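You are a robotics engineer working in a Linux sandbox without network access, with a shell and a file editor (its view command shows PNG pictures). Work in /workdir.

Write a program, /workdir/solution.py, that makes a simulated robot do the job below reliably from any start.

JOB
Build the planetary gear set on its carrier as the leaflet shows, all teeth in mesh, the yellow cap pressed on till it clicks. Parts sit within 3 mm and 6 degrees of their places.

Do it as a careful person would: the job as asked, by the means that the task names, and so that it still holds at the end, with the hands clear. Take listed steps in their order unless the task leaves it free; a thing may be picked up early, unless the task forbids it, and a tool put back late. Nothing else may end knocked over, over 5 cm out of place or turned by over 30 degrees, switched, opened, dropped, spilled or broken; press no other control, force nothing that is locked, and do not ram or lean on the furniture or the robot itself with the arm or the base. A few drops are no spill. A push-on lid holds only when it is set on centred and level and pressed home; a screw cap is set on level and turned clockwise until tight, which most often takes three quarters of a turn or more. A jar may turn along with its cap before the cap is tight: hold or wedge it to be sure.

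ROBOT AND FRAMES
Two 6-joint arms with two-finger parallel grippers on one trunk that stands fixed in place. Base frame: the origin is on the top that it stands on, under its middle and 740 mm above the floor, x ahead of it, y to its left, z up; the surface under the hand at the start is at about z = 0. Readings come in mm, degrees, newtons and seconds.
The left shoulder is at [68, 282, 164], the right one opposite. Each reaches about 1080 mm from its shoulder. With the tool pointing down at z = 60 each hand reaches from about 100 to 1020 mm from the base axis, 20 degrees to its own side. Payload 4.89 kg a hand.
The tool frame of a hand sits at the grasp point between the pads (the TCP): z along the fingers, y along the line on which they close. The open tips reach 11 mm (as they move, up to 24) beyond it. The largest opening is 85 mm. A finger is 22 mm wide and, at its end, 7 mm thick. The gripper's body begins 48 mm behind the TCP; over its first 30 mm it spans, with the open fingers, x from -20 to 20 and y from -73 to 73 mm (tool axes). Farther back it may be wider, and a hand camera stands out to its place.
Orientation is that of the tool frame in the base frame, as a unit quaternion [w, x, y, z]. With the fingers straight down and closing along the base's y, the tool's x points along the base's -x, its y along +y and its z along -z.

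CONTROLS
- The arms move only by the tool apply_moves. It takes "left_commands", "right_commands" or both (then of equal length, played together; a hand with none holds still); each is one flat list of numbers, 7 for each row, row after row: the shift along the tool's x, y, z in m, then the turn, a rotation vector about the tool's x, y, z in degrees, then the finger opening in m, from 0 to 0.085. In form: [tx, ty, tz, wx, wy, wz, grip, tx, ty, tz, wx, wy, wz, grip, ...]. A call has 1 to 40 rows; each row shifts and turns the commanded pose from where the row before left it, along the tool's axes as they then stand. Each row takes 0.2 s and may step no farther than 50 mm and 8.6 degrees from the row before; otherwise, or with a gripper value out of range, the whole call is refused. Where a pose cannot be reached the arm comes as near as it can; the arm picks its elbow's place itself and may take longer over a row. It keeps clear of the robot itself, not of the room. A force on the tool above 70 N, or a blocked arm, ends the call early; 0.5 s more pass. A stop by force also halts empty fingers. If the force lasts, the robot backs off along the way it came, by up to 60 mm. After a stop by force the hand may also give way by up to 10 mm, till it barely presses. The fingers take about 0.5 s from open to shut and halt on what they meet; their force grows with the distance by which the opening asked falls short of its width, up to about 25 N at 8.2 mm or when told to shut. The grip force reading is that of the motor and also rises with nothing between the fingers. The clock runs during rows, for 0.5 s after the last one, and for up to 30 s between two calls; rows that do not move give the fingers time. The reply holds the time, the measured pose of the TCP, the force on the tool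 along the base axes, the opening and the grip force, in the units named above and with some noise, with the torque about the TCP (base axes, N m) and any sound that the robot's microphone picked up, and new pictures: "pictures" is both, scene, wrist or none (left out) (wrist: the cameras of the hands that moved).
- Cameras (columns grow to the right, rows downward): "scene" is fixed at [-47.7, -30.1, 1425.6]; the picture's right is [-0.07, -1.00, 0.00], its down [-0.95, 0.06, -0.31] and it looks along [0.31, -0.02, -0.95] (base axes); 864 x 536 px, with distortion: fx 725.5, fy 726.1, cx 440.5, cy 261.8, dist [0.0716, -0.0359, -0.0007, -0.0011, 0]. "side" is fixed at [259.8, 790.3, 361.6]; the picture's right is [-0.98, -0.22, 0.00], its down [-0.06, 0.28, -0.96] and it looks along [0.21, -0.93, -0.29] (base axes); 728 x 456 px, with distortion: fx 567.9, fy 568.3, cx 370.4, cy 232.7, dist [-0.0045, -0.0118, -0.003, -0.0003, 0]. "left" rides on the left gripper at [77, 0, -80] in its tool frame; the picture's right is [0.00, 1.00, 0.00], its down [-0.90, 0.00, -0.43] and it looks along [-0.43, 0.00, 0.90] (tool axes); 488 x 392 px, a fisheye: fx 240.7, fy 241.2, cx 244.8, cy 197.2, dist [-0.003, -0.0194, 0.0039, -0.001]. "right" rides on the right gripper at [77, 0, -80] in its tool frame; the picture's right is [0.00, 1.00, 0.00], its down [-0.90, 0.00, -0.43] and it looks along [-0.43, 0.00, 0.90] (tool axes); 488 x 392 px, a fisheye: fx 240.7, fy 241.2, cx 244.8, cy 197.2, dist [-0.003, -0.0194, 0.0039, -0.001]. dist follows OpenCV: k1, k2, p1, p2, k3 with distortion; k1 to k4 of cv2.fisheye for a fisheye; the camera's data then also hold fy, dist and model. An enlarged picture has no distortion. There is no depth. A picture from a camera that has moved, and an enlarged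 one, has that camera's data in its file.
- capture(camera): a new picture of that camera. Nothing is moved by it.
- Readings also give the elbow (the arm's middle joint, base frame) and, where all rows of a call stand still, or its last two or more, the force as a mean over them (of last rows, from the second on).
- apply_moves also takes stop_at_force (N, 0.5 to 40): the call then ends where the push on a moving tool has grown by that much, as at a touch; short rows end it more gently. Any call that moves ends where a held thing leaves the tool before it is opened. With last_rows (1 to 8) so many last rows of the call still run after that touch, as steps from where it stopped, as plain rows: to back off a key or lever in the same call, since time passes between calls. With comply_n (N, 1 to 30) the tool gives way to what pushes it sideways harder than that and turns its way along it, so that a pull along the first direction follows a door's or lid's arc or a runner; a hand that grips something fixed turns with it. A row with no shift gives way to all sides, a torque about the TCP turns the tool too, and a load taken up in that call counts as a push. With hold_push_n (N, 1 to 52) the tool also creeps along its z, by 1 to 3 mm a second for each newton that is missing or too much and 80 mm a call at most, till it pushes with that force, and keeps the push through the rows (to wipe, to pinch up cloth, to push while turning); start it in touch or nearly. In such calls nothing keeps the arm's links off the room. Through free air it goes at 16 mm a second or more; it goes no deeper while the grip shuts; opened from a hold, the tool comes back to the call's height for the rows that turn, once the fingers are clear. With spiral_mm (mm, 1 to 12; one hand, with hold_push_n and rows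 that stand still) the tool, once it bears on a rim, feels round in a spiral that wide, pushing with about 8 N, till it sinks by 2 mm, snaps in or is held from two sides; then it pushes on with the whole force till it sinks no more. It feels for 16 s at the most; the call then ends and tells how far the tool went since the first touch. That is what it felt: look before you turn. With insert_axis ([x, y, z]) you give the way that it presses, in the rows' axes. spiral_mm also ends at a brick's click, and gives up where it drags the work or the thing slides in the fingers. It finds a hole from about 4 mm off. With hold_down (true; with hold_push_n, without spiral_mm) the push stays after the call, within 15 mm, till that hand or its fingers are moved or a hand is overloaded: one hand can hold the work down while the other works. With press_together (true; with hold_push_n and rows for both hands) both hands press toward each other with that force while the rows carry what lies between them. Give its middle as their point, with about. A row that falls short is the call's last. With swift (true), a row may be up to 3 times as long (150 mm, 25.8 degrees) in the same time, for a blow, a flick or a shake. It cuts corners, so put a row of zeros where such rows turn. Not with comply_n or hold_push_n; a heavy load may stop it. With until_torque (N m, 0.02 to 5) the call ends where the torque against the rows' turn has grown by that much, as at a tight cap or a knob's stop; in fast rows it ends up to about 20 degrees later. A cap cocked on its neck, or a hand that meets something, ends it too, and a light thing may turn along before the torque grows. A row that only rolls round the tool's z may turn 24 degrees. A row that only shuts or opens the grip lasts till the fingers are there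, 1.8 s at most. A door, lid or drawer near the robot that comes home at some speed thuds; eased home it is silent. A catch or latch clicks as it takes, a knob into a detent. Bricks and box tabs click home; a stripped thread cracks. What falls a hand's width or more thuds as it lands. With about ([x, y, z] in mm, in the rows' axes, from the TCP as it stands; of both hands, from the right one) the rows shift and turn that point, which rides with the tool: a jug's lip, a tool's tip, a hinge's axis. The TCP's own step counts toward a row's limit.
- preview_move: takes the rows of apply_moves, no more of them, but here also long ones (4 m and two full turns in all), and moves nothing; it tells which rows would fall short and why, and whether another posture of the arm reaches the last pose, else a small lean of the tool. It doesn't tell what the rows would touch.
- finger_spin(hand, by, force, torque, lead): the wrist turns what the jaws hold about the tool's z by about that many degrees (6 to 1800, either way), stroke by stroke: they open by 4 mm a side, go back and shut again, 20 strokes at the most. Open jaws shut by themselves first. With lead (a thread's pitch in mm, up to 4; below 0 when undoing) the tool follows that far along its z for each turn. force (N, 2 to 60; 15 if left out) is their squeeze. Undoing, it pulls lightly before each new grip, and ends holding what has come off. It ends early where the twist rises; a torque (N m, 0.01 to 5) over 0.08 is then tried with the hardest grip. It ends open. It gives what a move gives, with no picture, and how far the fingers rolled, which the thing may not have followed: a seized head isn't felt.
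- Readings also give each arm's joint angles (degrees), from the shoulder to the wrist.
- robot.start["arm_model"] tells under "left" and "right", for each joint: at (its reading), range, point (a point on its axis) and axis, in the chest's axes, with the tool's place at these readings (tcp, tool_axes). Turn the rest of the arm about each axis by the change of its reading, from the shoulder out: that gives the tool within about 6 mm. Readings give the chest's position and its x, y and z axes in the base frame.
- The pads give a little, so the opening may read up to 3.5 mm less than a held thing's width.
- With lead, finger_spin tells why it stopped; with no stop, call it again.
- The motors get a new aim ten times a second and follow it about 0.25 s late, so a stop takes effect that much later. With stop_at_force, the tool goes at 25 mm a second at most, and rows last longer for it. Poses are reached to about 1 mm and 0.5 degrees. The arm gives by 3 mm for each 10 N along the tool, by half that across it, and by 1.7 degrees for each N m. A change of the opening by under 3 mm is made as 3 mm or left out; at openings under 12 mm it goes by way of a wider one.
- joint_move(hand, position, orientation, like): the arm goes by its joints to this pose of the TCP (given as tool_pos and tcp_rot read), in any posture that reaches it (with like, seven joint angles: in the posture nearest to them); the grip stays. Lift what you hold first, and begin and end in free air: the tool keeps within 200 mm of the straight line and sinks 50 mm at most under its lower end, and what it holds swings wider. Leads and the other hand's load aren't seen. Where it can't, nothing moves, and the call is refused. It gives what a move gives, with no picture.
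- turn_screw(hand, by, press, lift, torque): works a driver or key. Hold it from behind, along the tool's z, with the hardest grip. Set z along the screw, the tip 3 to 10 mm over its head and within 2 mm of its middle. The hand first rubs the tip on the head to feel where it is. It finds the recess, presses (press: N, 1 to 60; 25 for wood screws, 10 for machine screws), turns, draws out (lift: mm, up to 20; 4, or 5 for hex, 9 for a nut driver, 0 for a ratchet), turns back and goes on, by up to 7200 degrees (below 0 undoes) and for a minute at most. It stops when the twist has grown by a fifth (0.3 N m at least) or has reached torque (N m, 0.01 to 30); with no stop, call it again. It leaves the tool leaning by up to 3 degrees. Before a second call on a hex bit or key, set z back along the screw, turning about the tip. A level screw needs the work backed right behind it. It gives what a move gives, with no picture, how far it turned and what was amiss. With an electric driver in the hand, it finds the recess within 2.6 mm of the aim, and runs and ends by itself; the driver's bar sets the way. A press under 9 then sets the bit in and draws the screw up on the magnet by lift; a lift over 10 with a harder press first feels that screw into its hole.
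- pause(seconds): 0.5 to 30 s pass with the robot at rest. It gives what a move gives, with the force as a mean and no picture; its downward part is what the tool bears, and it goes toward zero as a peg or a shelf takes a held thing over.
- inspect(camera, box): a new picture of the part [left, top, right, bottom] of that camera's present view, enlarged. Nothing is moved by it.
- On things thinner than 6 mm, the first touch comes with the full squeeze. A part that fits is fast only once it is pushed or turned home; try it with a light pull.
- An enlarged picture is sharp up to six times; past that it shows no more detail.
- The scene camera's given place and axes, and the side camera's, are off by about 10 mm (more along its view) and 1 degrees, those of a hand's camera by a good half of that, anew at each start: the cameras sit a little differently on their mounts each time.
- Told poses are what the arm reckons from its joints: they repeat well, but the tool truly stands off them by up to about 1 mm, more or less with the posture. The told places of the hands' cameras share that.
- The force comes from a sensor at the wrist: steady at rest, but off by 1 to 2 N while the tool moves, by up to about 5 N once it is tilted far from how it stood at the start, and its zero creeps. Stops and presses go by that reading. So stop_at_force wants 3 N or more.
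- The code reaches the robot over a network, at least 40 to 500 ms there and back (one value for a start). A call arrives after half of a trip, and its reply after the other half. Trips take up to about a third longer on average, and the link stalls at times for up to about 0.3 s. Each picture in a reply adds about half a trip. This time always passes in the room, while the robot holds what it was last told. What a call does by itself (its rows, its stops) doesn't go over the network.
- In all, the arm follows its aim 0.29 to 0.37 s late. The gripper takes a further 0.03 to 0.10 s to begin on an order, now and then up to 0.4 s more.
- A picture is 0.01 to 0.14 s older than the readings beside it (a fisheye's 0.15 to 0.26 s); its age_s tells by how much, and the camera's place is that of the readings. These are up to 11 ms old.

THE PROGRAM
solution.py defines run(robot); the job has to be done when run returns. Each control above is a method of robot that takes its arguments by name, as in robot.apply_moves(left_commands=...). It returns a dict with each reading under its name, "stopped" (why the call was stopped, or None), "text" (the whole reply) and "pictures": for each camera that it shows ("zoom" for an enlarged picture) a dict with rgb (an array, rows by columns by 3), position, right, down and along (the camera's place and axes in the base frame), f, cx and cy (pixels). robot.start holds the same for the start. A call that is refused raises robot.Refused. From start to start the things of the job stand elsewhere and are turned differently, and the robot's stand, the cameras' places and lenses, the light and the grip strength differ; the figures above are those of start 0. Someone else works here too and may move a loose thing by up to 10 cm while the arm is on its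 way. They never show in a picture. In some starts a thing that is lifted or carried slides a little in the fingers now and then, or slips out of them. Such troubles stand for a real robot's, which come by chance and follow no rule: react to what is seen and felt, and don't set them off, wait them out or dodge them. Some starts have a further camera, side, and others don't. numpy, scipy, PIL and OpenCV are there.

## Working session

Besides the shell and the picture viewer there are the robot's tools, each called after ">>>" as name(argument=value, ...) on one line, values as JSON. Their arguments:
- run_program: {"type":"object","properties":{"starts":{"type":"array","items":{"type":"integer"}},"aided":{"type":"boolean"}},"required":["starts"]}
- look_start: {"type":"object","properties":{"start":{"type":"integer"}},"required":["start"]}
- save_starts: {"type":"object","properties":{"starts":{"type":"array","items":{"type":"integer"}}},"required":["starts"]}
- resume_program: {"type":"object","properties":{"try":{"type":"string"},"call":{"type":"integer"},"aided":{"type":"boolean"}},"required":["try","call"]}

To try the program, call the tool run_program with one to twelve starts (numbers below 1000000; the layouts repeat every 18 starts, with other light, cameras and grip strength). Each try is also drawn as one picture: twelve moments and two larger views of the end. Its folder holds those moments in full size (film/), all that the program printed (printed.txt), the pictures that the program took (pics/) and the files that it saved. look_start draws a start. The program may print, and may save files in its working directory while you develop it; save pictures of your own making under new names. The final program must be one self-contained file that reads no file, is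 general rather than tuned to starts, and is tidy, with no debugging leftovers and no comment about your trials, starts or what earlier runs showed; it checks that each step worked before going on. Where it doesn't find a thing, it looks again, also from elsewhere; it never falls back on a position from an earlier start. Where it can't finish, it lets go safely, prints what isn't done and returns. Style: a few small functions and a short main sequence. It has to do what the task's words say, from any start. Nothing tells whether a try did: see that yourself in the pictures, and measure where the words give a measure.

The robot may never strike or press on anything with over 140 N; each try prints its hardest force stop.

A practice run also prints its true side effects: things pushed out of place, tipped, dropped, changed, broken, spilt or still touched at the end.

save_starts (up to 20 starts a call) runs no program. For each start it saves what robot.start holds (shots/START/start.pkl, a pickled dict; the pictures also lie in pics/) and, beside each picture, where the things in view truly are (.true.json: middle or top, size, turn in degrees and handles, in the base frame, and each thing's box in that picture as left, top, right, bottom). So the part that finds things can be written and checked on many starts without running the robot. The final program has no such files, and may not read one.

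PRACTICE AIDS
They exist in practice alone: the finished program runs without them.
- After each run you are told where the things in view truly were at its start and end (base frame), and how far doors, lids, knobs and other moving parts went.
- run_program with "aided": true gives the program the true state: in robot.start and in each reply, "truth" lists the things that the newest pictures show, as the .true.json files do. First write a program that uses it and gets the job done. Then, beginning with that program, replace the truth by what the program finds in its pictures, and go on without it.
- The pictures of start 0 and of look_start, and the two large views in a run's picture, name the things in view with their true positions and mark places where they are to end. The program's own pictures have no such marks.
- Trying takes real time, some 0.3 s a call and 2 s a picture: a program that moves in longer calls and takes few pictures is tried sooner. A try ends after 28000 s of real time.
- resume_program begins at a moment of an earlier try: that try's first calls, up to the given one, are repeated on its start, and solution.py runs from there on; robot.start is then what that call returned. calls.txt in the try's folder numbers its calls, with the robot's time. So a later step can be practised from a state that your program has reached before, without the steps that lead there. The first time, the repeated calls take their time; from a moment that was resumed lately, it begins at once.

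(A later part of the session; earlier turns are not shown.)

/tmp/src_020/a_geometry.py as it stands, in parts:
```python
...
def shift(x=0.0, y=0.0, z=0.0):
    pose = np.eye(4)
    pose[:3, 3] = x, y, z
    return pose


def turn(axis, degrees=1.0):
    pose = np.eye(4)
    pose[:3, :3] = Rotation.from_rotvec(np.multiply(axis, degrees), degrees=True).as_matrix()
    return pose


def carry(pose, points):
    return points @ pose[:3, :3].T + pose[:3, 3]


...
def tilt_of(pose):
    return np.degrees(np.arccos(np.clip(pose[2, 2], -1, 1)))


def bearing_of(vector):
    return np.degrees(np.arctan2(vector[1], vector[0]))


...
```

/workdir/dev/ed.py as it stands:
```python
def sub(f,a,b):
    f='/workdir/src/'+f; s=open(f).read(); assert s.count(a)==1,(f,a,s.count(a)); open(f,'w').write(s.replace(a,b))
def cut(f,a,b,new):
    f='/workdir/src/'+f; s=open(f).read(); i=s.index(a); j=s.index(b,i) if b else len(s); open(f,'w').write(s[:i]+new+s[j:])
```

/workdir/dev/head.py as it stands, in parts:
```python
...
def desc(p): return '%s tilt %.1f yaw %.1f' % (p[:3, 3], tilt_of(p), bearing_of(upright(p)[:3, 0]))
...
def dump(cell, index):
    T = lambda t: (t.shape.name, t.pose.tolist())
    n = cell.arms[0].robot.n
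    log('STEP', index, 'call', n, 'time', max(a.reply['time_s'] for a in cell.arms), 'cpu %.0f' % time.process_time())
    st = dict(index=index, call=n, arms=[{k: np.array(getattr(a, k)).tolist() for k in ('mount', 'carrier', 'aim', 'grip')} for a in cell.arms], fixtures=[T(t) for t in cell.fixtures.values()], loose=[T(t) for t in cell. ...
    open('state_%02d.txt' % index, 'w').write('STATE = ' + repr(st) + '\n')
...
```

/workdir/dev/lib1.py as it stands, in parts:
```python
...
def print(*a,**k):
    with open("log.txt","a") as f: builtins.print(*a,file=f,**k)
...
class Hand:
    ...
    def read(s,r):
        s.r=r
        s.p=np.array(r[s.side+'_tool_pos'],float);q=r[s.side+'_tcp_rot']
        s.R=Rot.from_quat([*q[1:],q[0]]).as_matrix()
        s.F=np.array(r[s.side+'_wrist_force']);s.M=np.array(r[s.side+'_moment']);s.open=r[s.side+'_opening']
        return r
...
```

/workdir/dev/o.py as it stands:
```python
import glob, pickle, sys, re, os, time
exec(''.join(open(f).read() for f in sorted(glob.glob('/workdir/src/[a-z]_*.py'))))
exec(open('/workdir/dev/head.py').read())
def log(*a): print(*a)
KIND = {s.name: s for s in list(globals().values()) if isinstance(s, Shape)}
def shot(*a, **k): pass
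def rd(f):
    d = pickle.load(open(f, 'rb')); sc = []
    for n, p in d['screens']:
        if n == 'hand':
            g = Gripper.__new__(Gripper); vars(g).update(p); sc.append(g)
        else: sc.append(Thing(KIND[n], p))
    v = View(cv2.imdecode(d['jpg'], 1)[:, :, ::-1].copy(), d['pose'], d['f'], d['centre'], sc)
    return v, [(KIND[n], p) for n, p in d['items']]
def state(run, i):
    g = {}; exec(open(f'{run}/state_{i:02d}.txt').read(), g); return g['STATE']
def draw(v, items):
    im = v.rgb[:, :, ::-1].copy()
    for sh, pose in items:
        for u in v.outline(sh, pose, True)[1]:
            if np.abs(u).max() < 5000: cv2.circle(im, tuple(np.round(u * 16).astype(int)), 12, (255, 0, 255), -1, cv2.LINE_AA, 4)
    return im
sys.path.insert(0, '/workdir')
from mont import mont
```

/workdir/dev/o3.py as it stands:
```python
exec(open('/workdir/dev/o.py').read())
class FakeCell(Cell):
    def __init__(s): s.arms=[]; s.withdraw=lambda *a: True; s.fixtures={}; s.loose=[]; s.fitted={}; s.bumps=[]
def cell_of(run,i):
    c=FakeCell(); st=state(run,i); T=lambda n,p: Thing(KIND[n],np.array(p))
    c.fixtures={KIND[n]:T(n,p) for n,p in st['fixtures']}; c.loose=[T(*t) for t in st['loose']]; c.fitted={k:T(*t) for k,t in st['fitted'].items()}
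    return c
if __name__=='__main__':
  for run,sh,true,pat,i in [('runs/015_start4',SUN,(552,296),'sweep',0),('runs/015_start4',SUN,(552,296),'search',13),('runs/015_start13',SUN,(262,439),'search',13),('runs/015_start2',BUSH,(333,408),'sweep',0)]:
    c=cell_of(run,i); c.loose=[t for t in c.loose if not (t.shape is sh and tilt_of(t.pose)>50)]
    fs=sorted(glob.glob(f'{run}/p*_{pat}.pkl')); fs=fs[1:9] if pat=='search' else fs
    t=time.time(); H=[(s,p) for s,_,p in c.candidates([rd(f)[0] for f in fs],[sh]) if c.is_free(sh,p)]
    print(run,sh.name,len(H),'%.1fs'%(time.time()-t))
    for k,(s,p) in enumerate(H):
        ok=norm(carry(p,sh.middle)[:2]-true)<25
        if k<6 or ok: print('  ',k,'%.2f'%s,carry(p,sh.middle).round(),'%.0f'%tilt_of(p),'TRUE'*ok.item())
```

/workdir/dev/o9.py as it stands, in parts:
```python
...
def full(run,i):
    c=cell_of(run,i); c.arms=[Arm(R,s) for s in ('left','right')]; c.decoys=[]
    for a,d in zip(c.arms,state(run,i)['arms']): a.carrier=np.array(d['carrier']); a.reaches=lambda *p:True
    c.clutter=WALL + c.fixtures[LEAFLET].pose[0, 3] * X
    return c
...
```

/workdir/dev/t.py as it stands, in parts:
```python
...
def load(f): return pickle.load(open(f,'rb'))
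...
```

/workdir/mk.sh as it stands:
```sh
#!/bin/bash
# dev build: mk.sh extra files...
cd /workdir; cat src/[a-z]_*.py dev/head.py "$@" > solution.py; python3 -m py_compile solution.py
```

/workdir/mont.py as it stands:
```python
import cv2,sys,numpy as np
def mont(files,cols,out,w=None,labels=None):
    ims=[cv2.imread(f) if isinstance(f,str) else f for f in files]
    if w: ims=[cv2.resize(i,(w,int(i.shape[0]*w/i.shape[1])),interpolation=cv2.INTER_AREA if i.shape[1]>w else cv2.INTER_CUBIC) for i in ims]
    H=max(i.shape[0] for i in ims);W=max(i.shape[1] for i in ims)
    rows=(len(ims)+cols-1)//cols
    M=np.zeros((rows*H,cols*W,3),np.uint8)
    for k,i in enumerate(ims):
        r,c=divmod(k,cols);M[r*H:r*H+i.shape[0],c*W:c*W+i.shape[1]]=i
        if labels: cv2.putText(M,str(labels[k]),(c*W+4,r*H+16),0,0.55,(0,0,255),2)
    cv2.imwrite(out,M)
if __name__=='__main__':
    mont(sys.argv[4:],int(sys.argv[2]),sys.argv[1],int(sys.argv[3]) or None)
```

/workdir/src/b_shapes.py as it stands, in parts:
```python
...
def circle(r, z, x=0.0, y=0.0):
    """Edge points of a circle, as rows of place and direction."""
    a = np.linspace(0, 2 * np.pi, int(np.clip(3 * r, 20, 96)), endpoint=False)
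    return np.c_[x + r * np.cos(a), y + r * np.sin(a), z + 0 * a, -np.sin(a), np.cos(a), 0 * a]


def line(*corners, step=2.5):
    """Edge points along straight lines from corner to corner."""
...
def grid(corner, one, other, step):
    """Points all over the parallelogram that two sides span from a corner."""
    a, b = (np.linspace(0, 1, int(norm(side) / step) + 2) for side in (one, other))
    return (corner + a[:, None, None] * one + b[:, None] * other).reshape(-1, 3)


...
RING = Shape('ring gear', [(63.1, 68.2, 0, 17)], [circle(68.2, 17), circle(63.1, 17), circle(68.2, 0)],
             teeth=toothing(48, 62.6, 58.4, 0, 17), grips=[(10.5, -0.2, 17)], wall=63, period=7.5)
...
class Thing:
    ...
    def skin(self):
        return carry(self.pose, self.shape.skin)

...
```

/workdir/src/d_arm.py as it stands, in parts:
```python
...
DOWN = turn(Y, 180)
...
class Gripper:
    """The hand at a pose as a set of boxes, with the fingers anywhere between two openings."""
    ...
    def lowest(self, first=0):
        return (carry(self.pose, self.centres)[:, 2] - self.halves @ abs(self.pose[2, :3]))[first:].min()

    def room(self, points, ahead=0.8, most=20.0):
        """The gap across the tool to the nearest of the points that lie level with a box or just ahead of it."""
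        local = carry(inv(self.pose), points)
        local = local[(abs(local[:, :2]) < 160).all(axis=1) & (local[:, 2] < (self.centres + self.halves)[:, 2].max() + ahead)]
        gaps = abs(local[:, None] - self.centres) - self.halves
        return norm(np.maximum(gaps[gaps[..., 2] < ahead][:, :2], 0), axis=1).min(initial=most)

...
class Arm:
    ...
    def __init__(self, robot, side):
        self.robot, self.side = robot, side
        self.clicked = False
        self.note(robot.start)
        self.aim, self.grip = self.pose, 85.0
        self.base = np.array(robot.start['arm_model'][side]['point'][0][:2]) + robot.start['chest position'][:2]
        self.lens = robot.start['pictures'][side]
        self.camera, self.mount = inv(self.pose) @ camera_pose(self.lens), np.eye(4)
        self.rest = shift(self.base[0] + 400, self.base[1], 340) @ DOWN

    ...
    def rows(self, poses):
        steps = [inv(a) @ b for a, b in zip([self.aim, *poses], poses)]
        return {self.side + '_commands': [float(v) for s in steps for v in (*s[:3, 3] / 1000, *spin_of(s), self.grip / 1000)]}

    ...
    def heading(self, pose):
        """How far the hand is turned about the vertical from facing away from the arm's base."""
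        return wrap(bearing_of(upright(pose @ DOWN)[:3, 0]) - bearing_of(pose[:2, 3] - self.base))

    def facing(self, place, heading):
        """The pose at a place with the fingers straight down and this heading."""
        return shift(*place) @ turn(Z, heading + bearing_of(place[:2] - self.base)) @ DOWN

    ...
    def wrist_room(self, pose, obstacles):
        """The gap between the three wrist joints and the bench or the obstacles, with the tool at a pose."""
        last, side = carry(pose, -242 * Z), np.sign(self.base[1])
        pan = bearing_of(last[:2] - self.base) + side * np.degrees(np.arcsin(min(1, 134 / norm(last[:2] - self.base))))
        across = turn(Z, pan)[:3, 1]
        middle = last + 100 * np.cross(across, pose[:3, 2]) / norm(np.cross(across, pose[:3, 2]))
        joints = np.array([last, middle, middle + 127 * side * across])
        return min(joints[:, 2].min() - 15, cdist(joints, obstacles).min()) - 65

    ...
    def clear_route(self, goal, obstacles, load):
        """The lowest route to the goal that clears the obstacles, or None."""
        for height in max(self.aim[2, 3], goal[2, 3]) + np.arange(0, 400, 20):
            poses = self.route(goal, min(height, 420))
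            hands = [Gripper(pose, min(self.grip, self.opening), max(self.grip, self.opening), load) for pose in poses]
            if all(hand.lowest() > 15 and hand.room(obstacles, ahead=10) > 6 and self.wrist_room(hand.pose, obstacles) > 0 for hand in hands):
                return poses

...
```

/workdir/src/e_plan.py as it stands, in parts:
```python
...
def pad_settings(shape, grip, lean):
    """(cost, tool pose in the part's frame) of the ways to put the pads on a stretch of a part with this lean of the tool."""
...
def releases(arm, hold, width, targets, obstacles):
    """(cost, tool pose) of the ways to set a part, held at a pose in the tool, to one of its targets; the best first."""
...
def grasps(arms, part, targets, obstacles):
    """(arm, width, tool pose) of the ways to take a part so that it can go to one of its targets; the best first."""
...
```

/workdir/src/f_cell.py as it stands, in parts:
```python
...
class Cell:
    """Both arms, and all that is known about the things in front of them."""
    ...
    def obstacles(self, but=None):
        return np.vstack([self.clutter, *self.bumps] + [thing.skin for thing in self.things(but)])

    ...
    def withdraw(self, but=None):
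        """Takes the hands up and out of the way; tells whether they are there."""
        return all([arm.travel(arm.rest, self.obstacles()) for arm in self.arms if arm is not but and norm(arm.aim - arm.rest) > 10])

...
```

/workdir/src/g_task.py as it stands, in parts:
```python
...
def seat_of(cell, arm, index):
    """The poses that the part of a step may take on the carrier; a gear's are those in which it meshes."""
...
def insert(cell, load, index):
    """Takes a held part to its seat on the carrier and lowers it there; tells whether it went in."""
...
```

View /workdir/v/b.png

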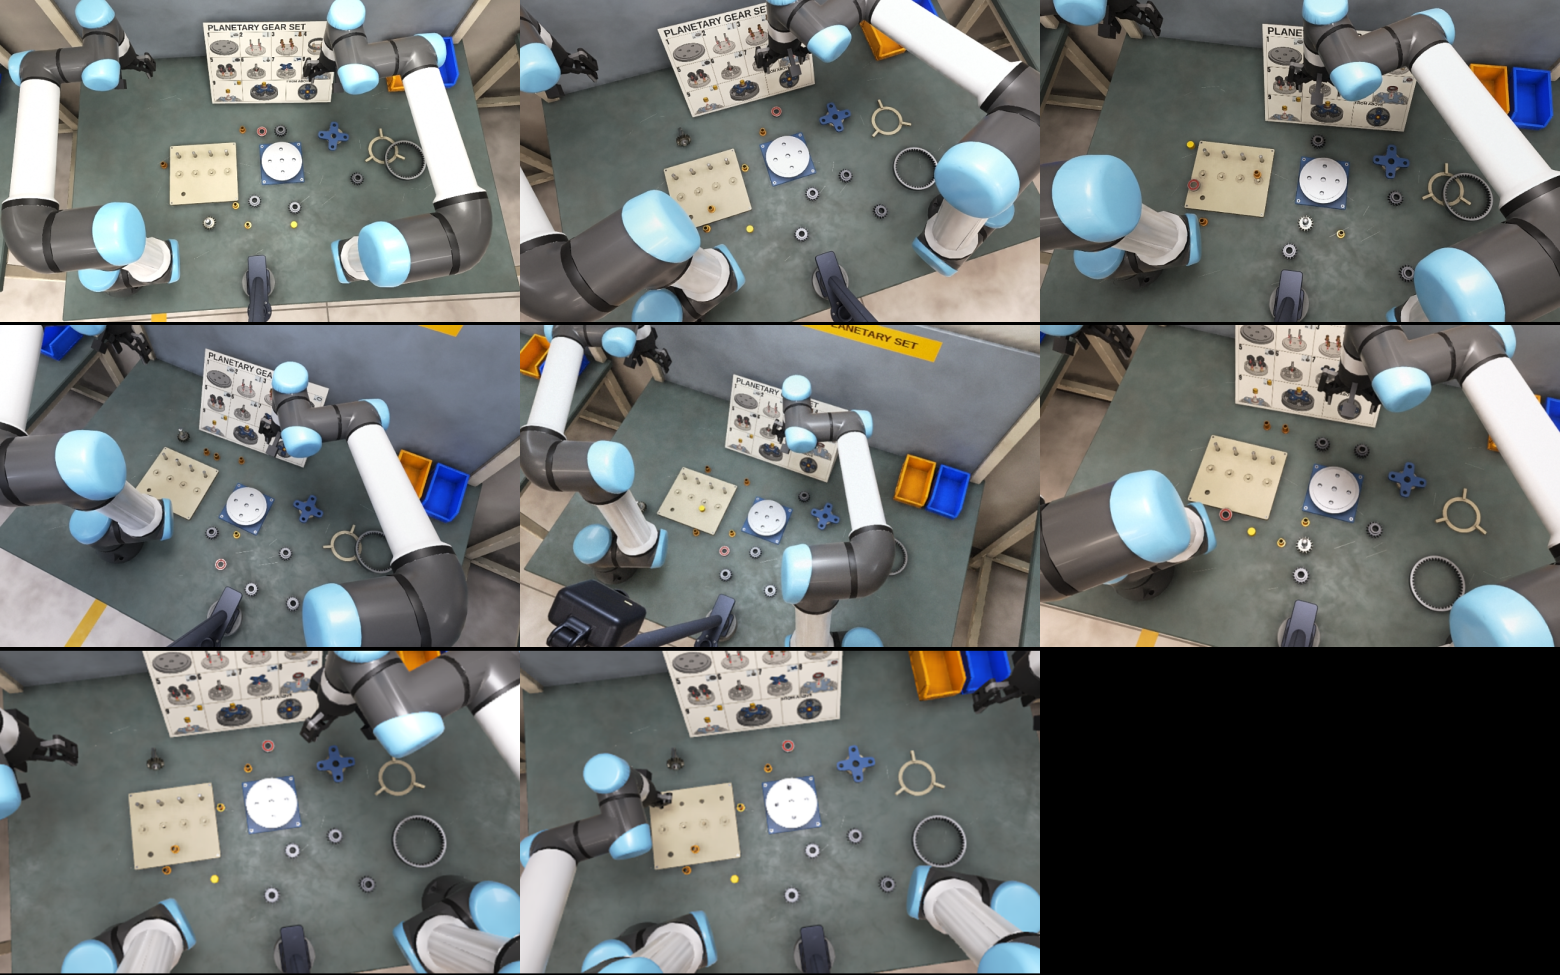

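```bash
cd /workdir && grep -n 'PLAN ring' -A6 runs/022_start40/log.txt | cut -c1-330 | head -16; python3 - <<'EOF'
import pickle,glob,numpy as np
for d in sorted(glob.glob('/workdir/shots/*/start.pkl')):
    s=pickle.load(open(d,'rb'))
    print(d.split('/')[-2], np.round(s['pictures']['side']['position']) if 'side' in s['pictures'] else '', np.round(s['left_tool_pos']), np.round(s['right_tool_pos']))
EOF
cat > dev/t_reach.py <<'EOF'
def run(robot):
    cell = Cell(robot); rng = np.random.default_rng(1); out = []
    cell.withdraw()
    for k in range(700):
        arm = cell.arms[k % 2]; s = np.sign(arm.base[1])
        a = np.radians(rng.uniform(-100, 20)) * s; r = rng.uniform(130, 330)
        place = np.r_[arm.base + r * np.array([np.cos(a), np.sin(a)]), rng.choice([rng.uniform(15, 60), rng.uniform(15, 200)])]
        b = rng.uniform(0, 2 * np.pi); lean = rng.choice([0, rng.uniform(0, 25), rng.uniform(0, 58)])
        pose = shift(*place) @ turn((np.cos(b), np.sin(b), 0), lean) @ shift(*-place) @ arm.facing(place, rng.uniform(-80, 80))
        w = norm(carry(pose, -242 * Z)[:2] - arm.base)
        if w < 170: continue
        mid = arm.facing(np.r_[arm.base + 350 * np.array([np.cos(a), np.sin(a)]), 200], arm.heading(pose))
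        text = robot.preview_move(**arm.rows([mid, pose]))['text']
        out.append((arm.side, pose, text))
    pickle.dump(out, open('reach.pkl', 'wb'))
EOF
./mk.sh dev/t_reach.py
```

```text
628:PLAN ring gear [ 230.38 -367.31    0.  ] tilt 0.0 yaw 0.0 | left [ 284.94 -335.81   25.5 ] tilt 0.0 yaw -60.0 
629-   l t636 [ 291.3 -311.7  339.7] miss [  6.36  24.11 184.2    0.04  -0.16   0.77] F [-0.2  0.3  0.1] M [-0.03, -0.03, -0.01] open 85.3 0.0  ['left hand out of reach, approached as far as the arm can: row 23 (row 23: the arm would meet the other arm; short by 25.0 mm and 0.0 degrees)']
630-   l t637 [ 291.2 -312.4  340.7] miss [-18.21  56.5  -59.    -0.06  -0.1   -0.  ] F [0.1 0.5 0.1] M [-0.03, 0.0, 0.01] open 85.3 0.0  ['left hand out of reach, approached as far as the arm can: row 1 (row 1: the arm would meet the other arm; short by 7.0 mm and 0.0 degrees)']
631-   l t642 [462.9 419.7 339.1] miss [ 3.2  -0.2  -0.9   0.23  0.34 -0.34] F [ 0.  -0.3 -0.2] M [0.07, -0.02, 0.01] open 85.3 0.0  
632-   l t647 [ 290.9 -311.4  339. ] miss [  5.96  24.41 183.5    0.17   0.3    0.1 ] F [-0.5  0.1  0.3] M [0.01, -0.07, 0.01] open 85.3 0.1  ['left hand out of reach, approached as far as the arm can: row 23 (row 23: the arm would meet the other arm; short by 25.0 mm and 1.0 degrees)']
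633-TROUBLE a hand was held up on its way [ 230.38 -367.31    8.5 ]
634-   l t652 [379.5  -4.1 169.7] miss [-1.3   0.   -0.3  -0.26 -0.01  0.36] F [-0.7 -0.3  0.8] M [0.06, -0.11, 0.01] open 85.3 0.0  
--
677:PLAN ring gear [ 231.54 -368.19   -1.21] tilt 0.5 yaw -0.8 | left [ 286.69 -337.66   24.2 ] tilt 0.5 yaw -60.8 
678-   l t706 [ 293.9 -307.1  339.4] miss [  6.47  31.54 185.2    0.16  -0.01   0.56] F [-0.1  0.   0. ] M [0.02, 0.0, 0.01] open 85.3 0.0  ['left hand out of reach, approached as far as the arm can: row 23 (row 23: the arm would meet the other arm; short by 32.0 mm and 1.0 degrees)']
679-   l t707 [ 294.1 -306.9  339.7] miss [-18.2   57.31 -59.7    0.    -0.    -0.  ] F [-0.3  0.2  0.2] M [-0.02, -0.03, 0.01] open 85.3 0.1  ['left hand out of reach, approached as far as the arm can: row 1 (row 1: the arm would meet the other arm; short by 8.0 mm and 0.0 degrees)']
680-   l t712 [459.3 419.1 338.4] miss [-0.4  -0.8  -1.6  -0.11  0.11  0.  ] F [-0.4 -0.7 -0.1] M [0.11, -0.07, 0.0] open 85.3 0.1  
681-   l t718 [ 294.7 -306.9  340. ] miss [  7.27  31.74 185.8    0.12   0.15   0.56] F [ 0.2  0.5 -0.2] M [-0.06, 0.01, 0.0] open 85.3 0.1  ['left hand out of reach, approached as far as the arm can: row 23 (row 23: the arm would meet the other arm; short by 34.0 mm and 1.0 degrees)']
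682-TROUBLE a hand was held up on its way [ 231.59 -368.25    7.29]
683-   l t722 [379.9  -4.1 168.7] miss [-0.9   0.   -1.3  -0.    0.    0.36] F [-0.3 -0.7  0.6] M [0.12, -0.05, 0.01] open 85.3 0.0  
--
0 [260. 790. 362.] [577. 315. 318.] [ 512. -229.  358.]
1 [ 104. 1021.  475.] [462. 618. 313.] [384.  51. 353.]
10 [ 502. 1011.  332.] [513. 544. 342.] [473.  38. 259.]
1002 [-478. 1130. 1229.] [623. 458. 256.] [558. -58. 272.]
1004 [119. 955. 358.] [433. 481. 299.] [386.  49. 333.]
11 [566. 914. 399.] [462. 448. 355.] [475. -12. 262.]
12 [ 182. -930.  484.] [555. 574. 331.] [554. -85. 309.]
13 [  555. -1007.   414.] [624. 482. 358.] [560. -34. 279.]
14 [  50. -870.  465.] [463. 464. 281.] [388.  14. 338.]
15 [  33. -904.  569.] [545. 484. 361.] [ 544. -135.  285.]
16 [ 697. -774.  326.] [452. 540. 348.] [475.   8. 320.]
17 [215. 820. 537.] [637. 368. 308.] [ 526. -194.  264.]
18 [ 78. 997. 697.] [534. 169. 299.] [ 577. -241.  303.]
2 [183. 879. 506.] [649. 414. 275.] [558. -48. 295.]
20 [ 75. 794. 540.] [544. 330. 288.] [559. -48. 280.]
22 [ 304. -934.  393.] [538. 396. 256.] [558. -55. 309.]
27 [ 147. -806.  521.] [416. 496. 305.] [386.  43. 350.]
3 [  36. -777.  561.] [429. 468. 347.] [466.  90. 345.]
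33 [   52. -1285.   624.] [610. 429. 271.] [465. -97. 364.]
4 [399. 938. 565.] [629. 460. 326.] [559. -43. 270.]
5 [234. 965. 402.] [491. 478. 350.] [473.  37. 259.]
500002 [ 616. -788.  470.] [509. 608. 318.] [474.  29. 318.]
500004 [217. 751. 339.] [520. 211. 334.] [ 688. -352.  278.]
6 [  60. -855.  418.] [564. 527. 284.] [560. -32. 320.]
7 [  52. -914.  588.] [560. 430. 321.] [474. -17. 293.]
8 [408. 914. 338.] [532. 357. 293.] [ 552. -104.  268.]
9 [  85. -832.  372.] [405. 588. 291.] [475.  10. 332.]
```

>>> run_program(starts=[40], aided=true)

```text
start 40: the program ran to its end; ended at 33 s after 553 calls; force stops 0; side effects: none; picture: runs/023_start40/film.png
truly, at the start (base frame, mm): planet pin middle [427.0, 346.0, 26.0], turned -90.0 degrees; flanged bush middle [300.0, 268.0, 24.0], turned 119.0 degrees; planet gear middle [253.0, -37.0, 11.0], turned -105.0 degrees; planet pin middle [427.0, 292.0, 26.0], turned -90.0 degrees; flanged bush middle [396.0, 137.0, 12.0], turned -99.0 degrees; planet gear middle [276.0, -155.0, 11.0], turned 134.0 degrees; planet pin middle [427.0, 238.0, 26.0], turned -90.0 degrees; flanged bush middle [250.0, 297.0, 12.0], turned 52.0 degrees; planet gear middle [147.0, 34.0, 11.0], turned -50.0 degrees; planet pin middle [427.0, 184.0, 26.0], turned -90.0 degrees; flanged bush middle [494.0, 49.0, 12.0], turned 143.0 degrees; planet gear middle [140.0, -216.0, 11.0], turned 162.0 degrees; ring gear middle [231.0, -369.0, 9.0], turned 104.0 degrees; sun gear middle [552.0, 297.0, 18.0], turned 108.0 degrees; carrier plate middle [470.0, -190.0, 13.0], turned -90.0 degrees; ball bearing middle [549.0, -14.0, 5.0], turned -86.0 degrees
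truly, at the end (base frame, mm): planet pin middle [427.0, 346.0, 26.0], turned -90.0 degrees; flanged bush middle [300.0, 268.0, 24.0], turned 119.0 degrees; planet gear middle [253.0, -37.0, 11.0], turned -105.0 degrees; planet pin middle [427.0, 292.0, 26.0], turned -90.0 degrees; flanged bush middle [396.0, 137.0, 12.0], turned -99.0 degrees; planet gear middle [276.0, -155.0, 11.0], turned 134.0 degrees; planet pin middle [427.0, 238.0, 26.0], turned -90.0 degrees; flanged bush middle [250.0, 297.0, 12.0], turned 52.0 degrees; planet gear middle [147.0, 34.0, 11.0], turned -50.0 degrees; planet pin middle [427.0, 184.0, 26.0], turned -90.0 degrees; flanged bush middle [494.0, 49.0, 12.0], turned 143.0 degrees; planet gear middle [140.0, -216.0, 11.0], turned 162.0 degrees; ring gear middle [231.0, -369.0, 9.0], turned 104.0 degrees; sun gear middle [552.0, 297.0, 18.0], turned 108.0 degrees; carrier plate middle [470.0, -190.0, 13.0], turned -90.0 degrees; ball bearing middle [549.0, -14.0, 5.0], turned -86.0 degrees
```

```bash
cd /workdir && cat > dev/r2.py <<'EOF'
exec(open('/workdir/dev/o.py').read())
import matplotlib; matplotlib.use('Agg'); import matplotlib.pyplot as plt
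D=pickle.load(open('runs/023_start40/reach.pkl','rb'))
from collections import Counter
print(Counter(re.sub(r'[\d.]+','',t)[:90] for _,_,t in D).most_common(8))
rows=[]
for side,pose,t in D:
    base=np.array([60,420*(1 if side=='left' else -1)]); s=np.sign(base[1])
    last=carry(pose,-242*Z)
    pan = bearing_of(last[:2] - base) + s * np.degrees(np.arcsin(min(1, 134 / norm(last[:2] - base))))
    across = turn(Z, pan)[:3, 1]; fwd=turn(Z,pan)[:3,0]
    middle = last + 100 * np.cross(across, pose[:3, 2]) / norm(np.cross(across, pose[:3, 2]))
    sh=np.r_[base,164]
    rows.append(((middle-sh)@fwd,(middle-sh)[2],norm(last[:2]-base),last[2],norm(pose[:2,3]-base),180-tilt_of(pose),('short' in t)+('joint' in t)))
R=np.array(rows); fig,ax=plt.subplots(1,3,figsize=(16,6)); col=np.array(['g','r','b'])[R[:,6].astype(int)]
ax[0].scatter(R[:,0],R[:,1],c=col,s=9); ax[1].scatter(R[:,2],R[:,3],c=col,s=9); ax[2].scatter(R[:,4],R[:,5],c=col,s=9)
for a in ax: a.grid()
plt.tight_layout(); plt.savefig('v/b.png',dpi=80); np.save('/tmp/R.npy',R)
EOF
python3 dev/r2.py
```

```text
Traceback (most recent call last):
  File "/workdir/dev/r2.py", line 2, in <module>
    import matplotlib; matplotlib.use('Agg'); import matplotlib.pyplot as plt
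    ^^^^^^^^^^^^^^^^^
ModuleNotFoundError: No module named 'matplotlib'
```

```bash
cd /workdir && python3 - <<'EOF'
s=open('dev/r2.py').read().replace("import matplotlib; matplotlib.use('Agg'); import matplotlib.pyplot as plt\n","")
s=s.split("R=np.array(rows);")[0]+'''
R=np.array(rows); np.save('/tmp/R.npy',R)
ims=[]
for i,j,x0,y0,k in ((0,1,-50,0,1.3),(2,3,150,100,1.3),(4,5,100,-20,1.8)):
    im=np.full((480,520,3),255,np.uint8)
    for g in range(-100,700,50):
        x=int((g-x0)*k); y=int(480-(g-y0)*k); cv2.line(im,(x,0),(x,480),(220,220,220)); cv2.line(im,(0,y),(520,y),(220,220,220))
        cv2.putText(im,str(g),(x,475),0,0.35,(0,0,0)); cv2.putText(im,str(g),(0,y),0,0.35,(0,0,0))
    for r in R: cv2.circle(im,(int((r[i]-x0)*k),int(480-(r[j]-y0)*k)),2,[(0,160,0),(0,0,255),(255,0,0)][int(r[6])],-1)
    ims.append(im)
cv2.imwrite('v/b.png',np.hstack(ims))
'''
open('dev/r2.py','w').write(s)
EOF
python3 dev/r2.py
```

```text
[('every row is in reach', 376), ("right hand would fall short: row  (row : the arm would meet the robot's body; short by  mm", 96), ("left hand would fall short: row  (row : the arm would meet the robot's body; short by  mm ", 79)]
```

View /workdir/v/b.png

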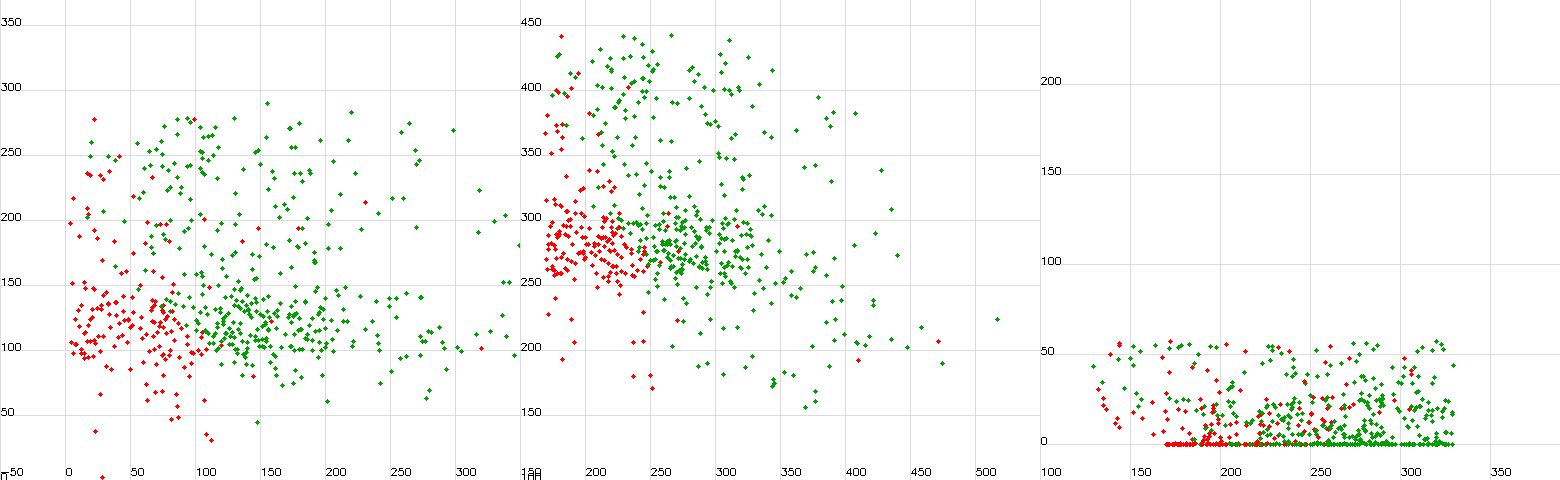

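```bash
cd /workdir && python3 - <<'EOF'
import numpy as np
R=np.load('/tmp/R.npy'); bad=R[:,6]>0
d=np.hypot(R[:,0],R[:,1])
for lim in (145,150,153,156,160,165):
    for w in (170,200,225):
        p=(d<lim)|(R[:,2]<w)
        print(lim,w,'missed',(bad&~p).sum(),'false',(~bad&p).sum())
m=bad&(d>153)&(R[:,2]>200)
print(np.c_[R[m],d[m]].round())
m=~bad&(d<153); print(np.c_[R[m],d[m]].round())
EOF
```

```text
145 170 missed 68 false 0
145 200 missed 42 false 8
145 225 missed 20 false 31
150 170 missed 52 false 1
150 200 missed 32 false 9
150 225 missed 16 false 32
153 170 missed 47 false 4
153 200 missed 29 false 12
153 225 missed 15 false 34
156 170 missed 42 false 10
156 200 missed 24 false 18
156 225 missed 13 false 40
160 170 missed 41 false 22
160 200 missed 23 false 30
160 225 missed 12 false 50
165 170 missed 39 false 29
165 200 missed 22 false 37
165 225 missed 12 false 57
[[ 75. 156. 220. 322. 258.  12.   1. 173.]
 [149. 194. 263. 295. 272.  48.   1. 244.]
 [320. 101. 411. 192. 232.  53.   1. 336.]
 [ 53. 174. 203. 338. 203.   0.   1. 182.]
 [120. 103. 258. 267. 258.   0.   1. 159.]
 [ 83. 150. 225. 293. 171.  13.   1. 172.]
 [ 53. 218. 203. 382. 203.   0.   1. 224.]
 [ 78. 197. 219. 329. 170.  18.   1. 212.]
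 [159. 122. 271. 222. 193.  41.   1. 200.]
 [ 76. 135. 221. 299. 209.   5.   1. 154.]
 [ 74. 196. 215. 326. 135.  21.   1. 210.]
 [179. 194. 272. 276. 144.  55.   1. 264.]
 [ 62. 182. 210. 338. 224.  11.   1. 192.]
 [106. 114. 246. 276. 242.   1.   1. 155.]
 [ 80. 183. 223. 325. 132.  30.   1. 200.]
 [111. 148. 246. 279. 196.  19.   1. 185.]
 [ 68. 161. 207. 282. 135.  26.   1. 174.]
 [137. 183. 264. 305. 189.  25.   1. 229.]
 [ 83. 130. 227. 294. 227.   0.   1. 154.]
 [ 68. 138. 215. 302. 215.   0.   1. 153.]
 [145.  79. 252. 170. 238.  52.   1. 165.]
 [ 70. 137. 216. 301. 216.   0.   1. 154.]
 [380. 111. 472. 207. 302.  48.   1. 396.]
 [ 82. 144. 226. 305. 196.  11.   1. 166.]
 [231. 214. 317. 295. 144.  56.   1. 315.]
 [ 67. 232. 210. 366. 226.  25.   1. 242.]
 [100. 277. 234. 402. 162.  23.   1. 295.]
 [ 58. 149. 200. 271. 199.  28.   1. 160.]
 [107. 201. 211. 281. 172.  57.   1. 227.]]
[[120.  89. 256. 275. 307.  13.   0. 149.]
 [101. 115. 242. 279. 242.   0.   0. 153.]
 [ 74. 134. 220. 305. 228.   5.   0. 153.]
 [ 93. 119. 235. 290. 280.  13.   0. 151.]]
```

```bash
cd /workdir && python3 - <<'EOF'
import sys; sys.path.insert(0,'/workdir/dev')
from ed import *
sub('src/d_arm.py',"""        self.base = np.array(robot.start['arm_model'][side]['point'][0][:2]) + robot.start['chest position'][:2]
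""","""        self.shoulder = np.add(robot.start['arm_model'][side]['point'][0], robot.start['chest position'])
        self.base = self.shoulder[:2]
""")
sub('src/d_arm.py',"The gap between the three wrist joints and the bench or the obstacles, with the tool at a pose.","The gap between the three wrist joints and the bench, the obstacles or the shoulder, with the tool at a pose.")
sub('src/d_arm.py',"return min(joints[:, 2].min() - 15, cdist(joints, obstacles).min()) - 65","return min(joints[:, 2].min() - 80, cdist(joints, obstacles).min() - 65, norm(joints[2] - self.shoulder) - 147)")
sub('src/d_arm.py',"for height in max(self.aim[2, 3], goal[2, 3]) + np.arange(0, 400, 20):","for height in max(min(self.aim[2, 3], 190), goal[2, 3]) + np.arange(0, 400, 20):")
EOF
grep -n 'PLAN ring' -A7 runs/022_start46/log.txt | cut -c1-230 | head -24; grep -n 'adopt ring\|STEP 8' runs/022_start46/log.txt
```

```text
360:PLAN ring gear [ 380.63 -340.95    0.  ] tilt 0.0 yaw 0.0 | right [ 349.13 -286.39   25.5 ] tilt 0.0 yaw 30.0 
361-   r t547 [ 433.3 -308.7  175.8] miss [-0.33  0.84  0.13  0.11  0.03 -0.09] F [0.1 0.6 0.7] M [-0.06, 0.02, -0.01] open 85.2 0.0  
362-seen 0.77 [ 379.68 -341.98    4.55] tilt 4.0 yaw -3.2
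363-   shot p072_ring_gear 
364-TROUBLE the right hand cannot take the ring gear after all [ 380.18 -342.28   13.03]
365-   r t551 [ 459.9 -420.7  339.7] miss [-0.1  -0.8  -0.3   0.23  0.23  0.  ] F [0.6 0.5 1.1] M [-0.04, 0.09, -0.04] open 85.2 0.0  
366-   l t555 [338.6  93.7 169.5] miss [ 0.    0.5  -0.1  -0.1   0.06 -0.  ] F [-0.1  0.1  0.7] M [0.01, -0.04, 0.02] open 85.2 0.1  
367-   shot p073_review 
--
401:PLAN ring gear [ 379.46 -341.82    4.85] tilt 4.7 yaw -48.1 | right [ 352.79 -287.01   34.92] tilt 4.7 yaw 26.9 
402-   r t599 [ 445.7 -322.2  178.2] miss [ 0.2  -0.16  0.43 -0.2  -0.05  0.09] F [0.5 0.6 1.2] M [-0.08, 0.05, 0.01] open 85.2 0.1  
403-seen 0.77 [ 379.59 -341.61    4.97] tilt 5.2 yaw -48.2
404-   shot p093_ring_gear 
405-TROUBLE the right hand cannot take the ring gear after all [ 380.26 -341.98   13.43]
406-   r t603 [ 460.7 -420.2  340.2] miss [ 0.7  -0.3   0.2  -0.11  0.   -0.11] F [0.5 0.5 1. ] M [-0.07, 0.08, -0.03] open 85.2 0.0  
407-   l t607 [339.   93.2 169.2] miss [ 0.4   0.   -0.4   0.   -0.   -0.26] F [-0.1  0.2  0.4] M [0.0, -0.01, 0.0] open 85.2 0.1  
408-   shot p094_review 
--
442:PLAN ring gear [ 379.69 -341.74    4.89] tilt 4.6 yaw -3.4 | right [ 353.41 -286.54   34.57] tilt 4.6 yaw 26.6 
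443-   r t652 [ 446.6 -320.9  177.1] miss [ 0.13 -0.17 -0.28  0.02 -0.08 -0.21] F [0.3 0.5 1. ] M [-0.05, 0.04, -0.01] open 85.2 0.1  
444-seen 0.76 [ 379.39 -341.54    5.01] tilt 5.0 yaw -3.4
445-   shot p114_ring_gear 
446-TROUBLE the right hand cannot take the ring gear after all [ 380.04 -341.9    13.47]
447-   r t655 [ 459.5 -420.2  340. ] miss [-0.5  -0.3   0.    0.11 -0.23 -0.  ] F [0.4 0.4 0.6] M [-0.02, 0.06, -0.03] open 85.2 0.0  
52:adopt ring gear 0.78 [ 380.63 -340.95    0.  ] tilt 0.0 yaw 0.0
358:STEP 8 call 294 time 539.3 cpu 224Traceback (most recent call last):
  File "<stdin>", line 3, in <module>
  File "/workdir/dev/ed.py", line 2, in sub
    f='/workdir/src/'+f; s=open(f).read(); assert s.count(a)==1,(f,a,s.count(a)); open(f,'w').write(s.replace(a,b))
                           ~~~~^^^
FileNotFoundError: [Errno 2] No such file or directory: '/workdir/src/src/d_arm.py'
```

```bash
cd /workdir && python3 - <<'EOF'
import sys; sys.path.insert(0,'/workdir/dev')
from ed import *
sub('d_arm.py',"""        self.base = np.array(robot.start['arm_model'][side]['point'][0][:2]) + robot.start['chest position'][:2]
""","""        self.shoulder = np.add(robot.start['arm_model'][side]['point'][0], robot.start['chest position'])
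        self.base = self.shoulder[:2]
""")
sub('d_arm.py',"The gap between the three wrist joints and the bench or the obstacles, with the tool at a pose.","The gap between the three wrist joints and the bench, the obstacles or the shoulder, with the tool at a pose.")
sub('d_arm.py',"return min(joints[:, 2].min() - 15, cdist(joints, obstacles).min()) - 65","return min(joints[:, 2].min() - 80, cdist(joints, obstacles).min() - 65, norm(joints[2] - self.shoulder) - 147)")
sub('d_arm.py',"for height in max(self.aim[2, 3], goal[2, 3]) + np.arange(0, 400, 20):","for height in max(min(self.aim[2, 3], 190), goal[2, 3]) + np.arange(0, 400, 20):")
EOF
cat > dev/r3.py <<'EOF'
exec(open('/workdir/dev/o9.py').read().rsplit("if __name__",1)[0])
run='runs/022_start46'
c=full(run,8); part=[t for t in c.loose if t.shape is RING][0]
v,items=rd(run+'/p072_ring_gear.pkl'); part.pose=items[0][1]
for arm in c.arms:
    print(arm.side,desc(arm.carrier))
    T=seat_of(c,arm,8); obs=c.obstacles(part)
    print([ (a.side,desc(t@DOWN)) for a,w,t,p in itertools.islice(grasps(c.arms,part,T,obs),2)])
    for cost,tool in pad_settings(RING,RING.grips[0],0):
        hold=inv(tool); print(cost,tool[:3,3],[(round(k,1),desc(t@DOWN)) for k,t in itertools.islice(releases(c.arms[1],hold,10.5,T,obs),1)])
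        t=T[0]@tool; h=Gripper(t,10.5,18.5); print('  room',h.room(obs,most=10), h.lowest(), 'bench', Gripper(part.pose@tool,10.5,18.5).lowest(), part.skin[:,2].min())
EOF
python3 dev/r3.py
```

```text
left [334.94  99.47   0.42] tilt 0.0 yaw -0.1
[('right', '[ 352.86 -286.74   33.68] tilt 4.0 yaw 26.8'), ('right', '[ 368.36 -281.28   32.96] tilt 4.0 yaw 11.8')]
0.7741940978151662 [-0.  63.  25.5] [(np.float64(0.0), '[285.06 137.94  59.42] tilt 0.0 yaw 52.4')]
  room 0.0 35.42121151569823 bench 6.858583226771068 -0.1555843582063865
right [334.89  99.55   0.17] tilt 0.0 yaw -0.2
[]
0.7741940978151662 [-0.  63.  25.5] []
  room 0.0 35.17118682795763 bench 6.858583226771068 -0.1555843582063865
```

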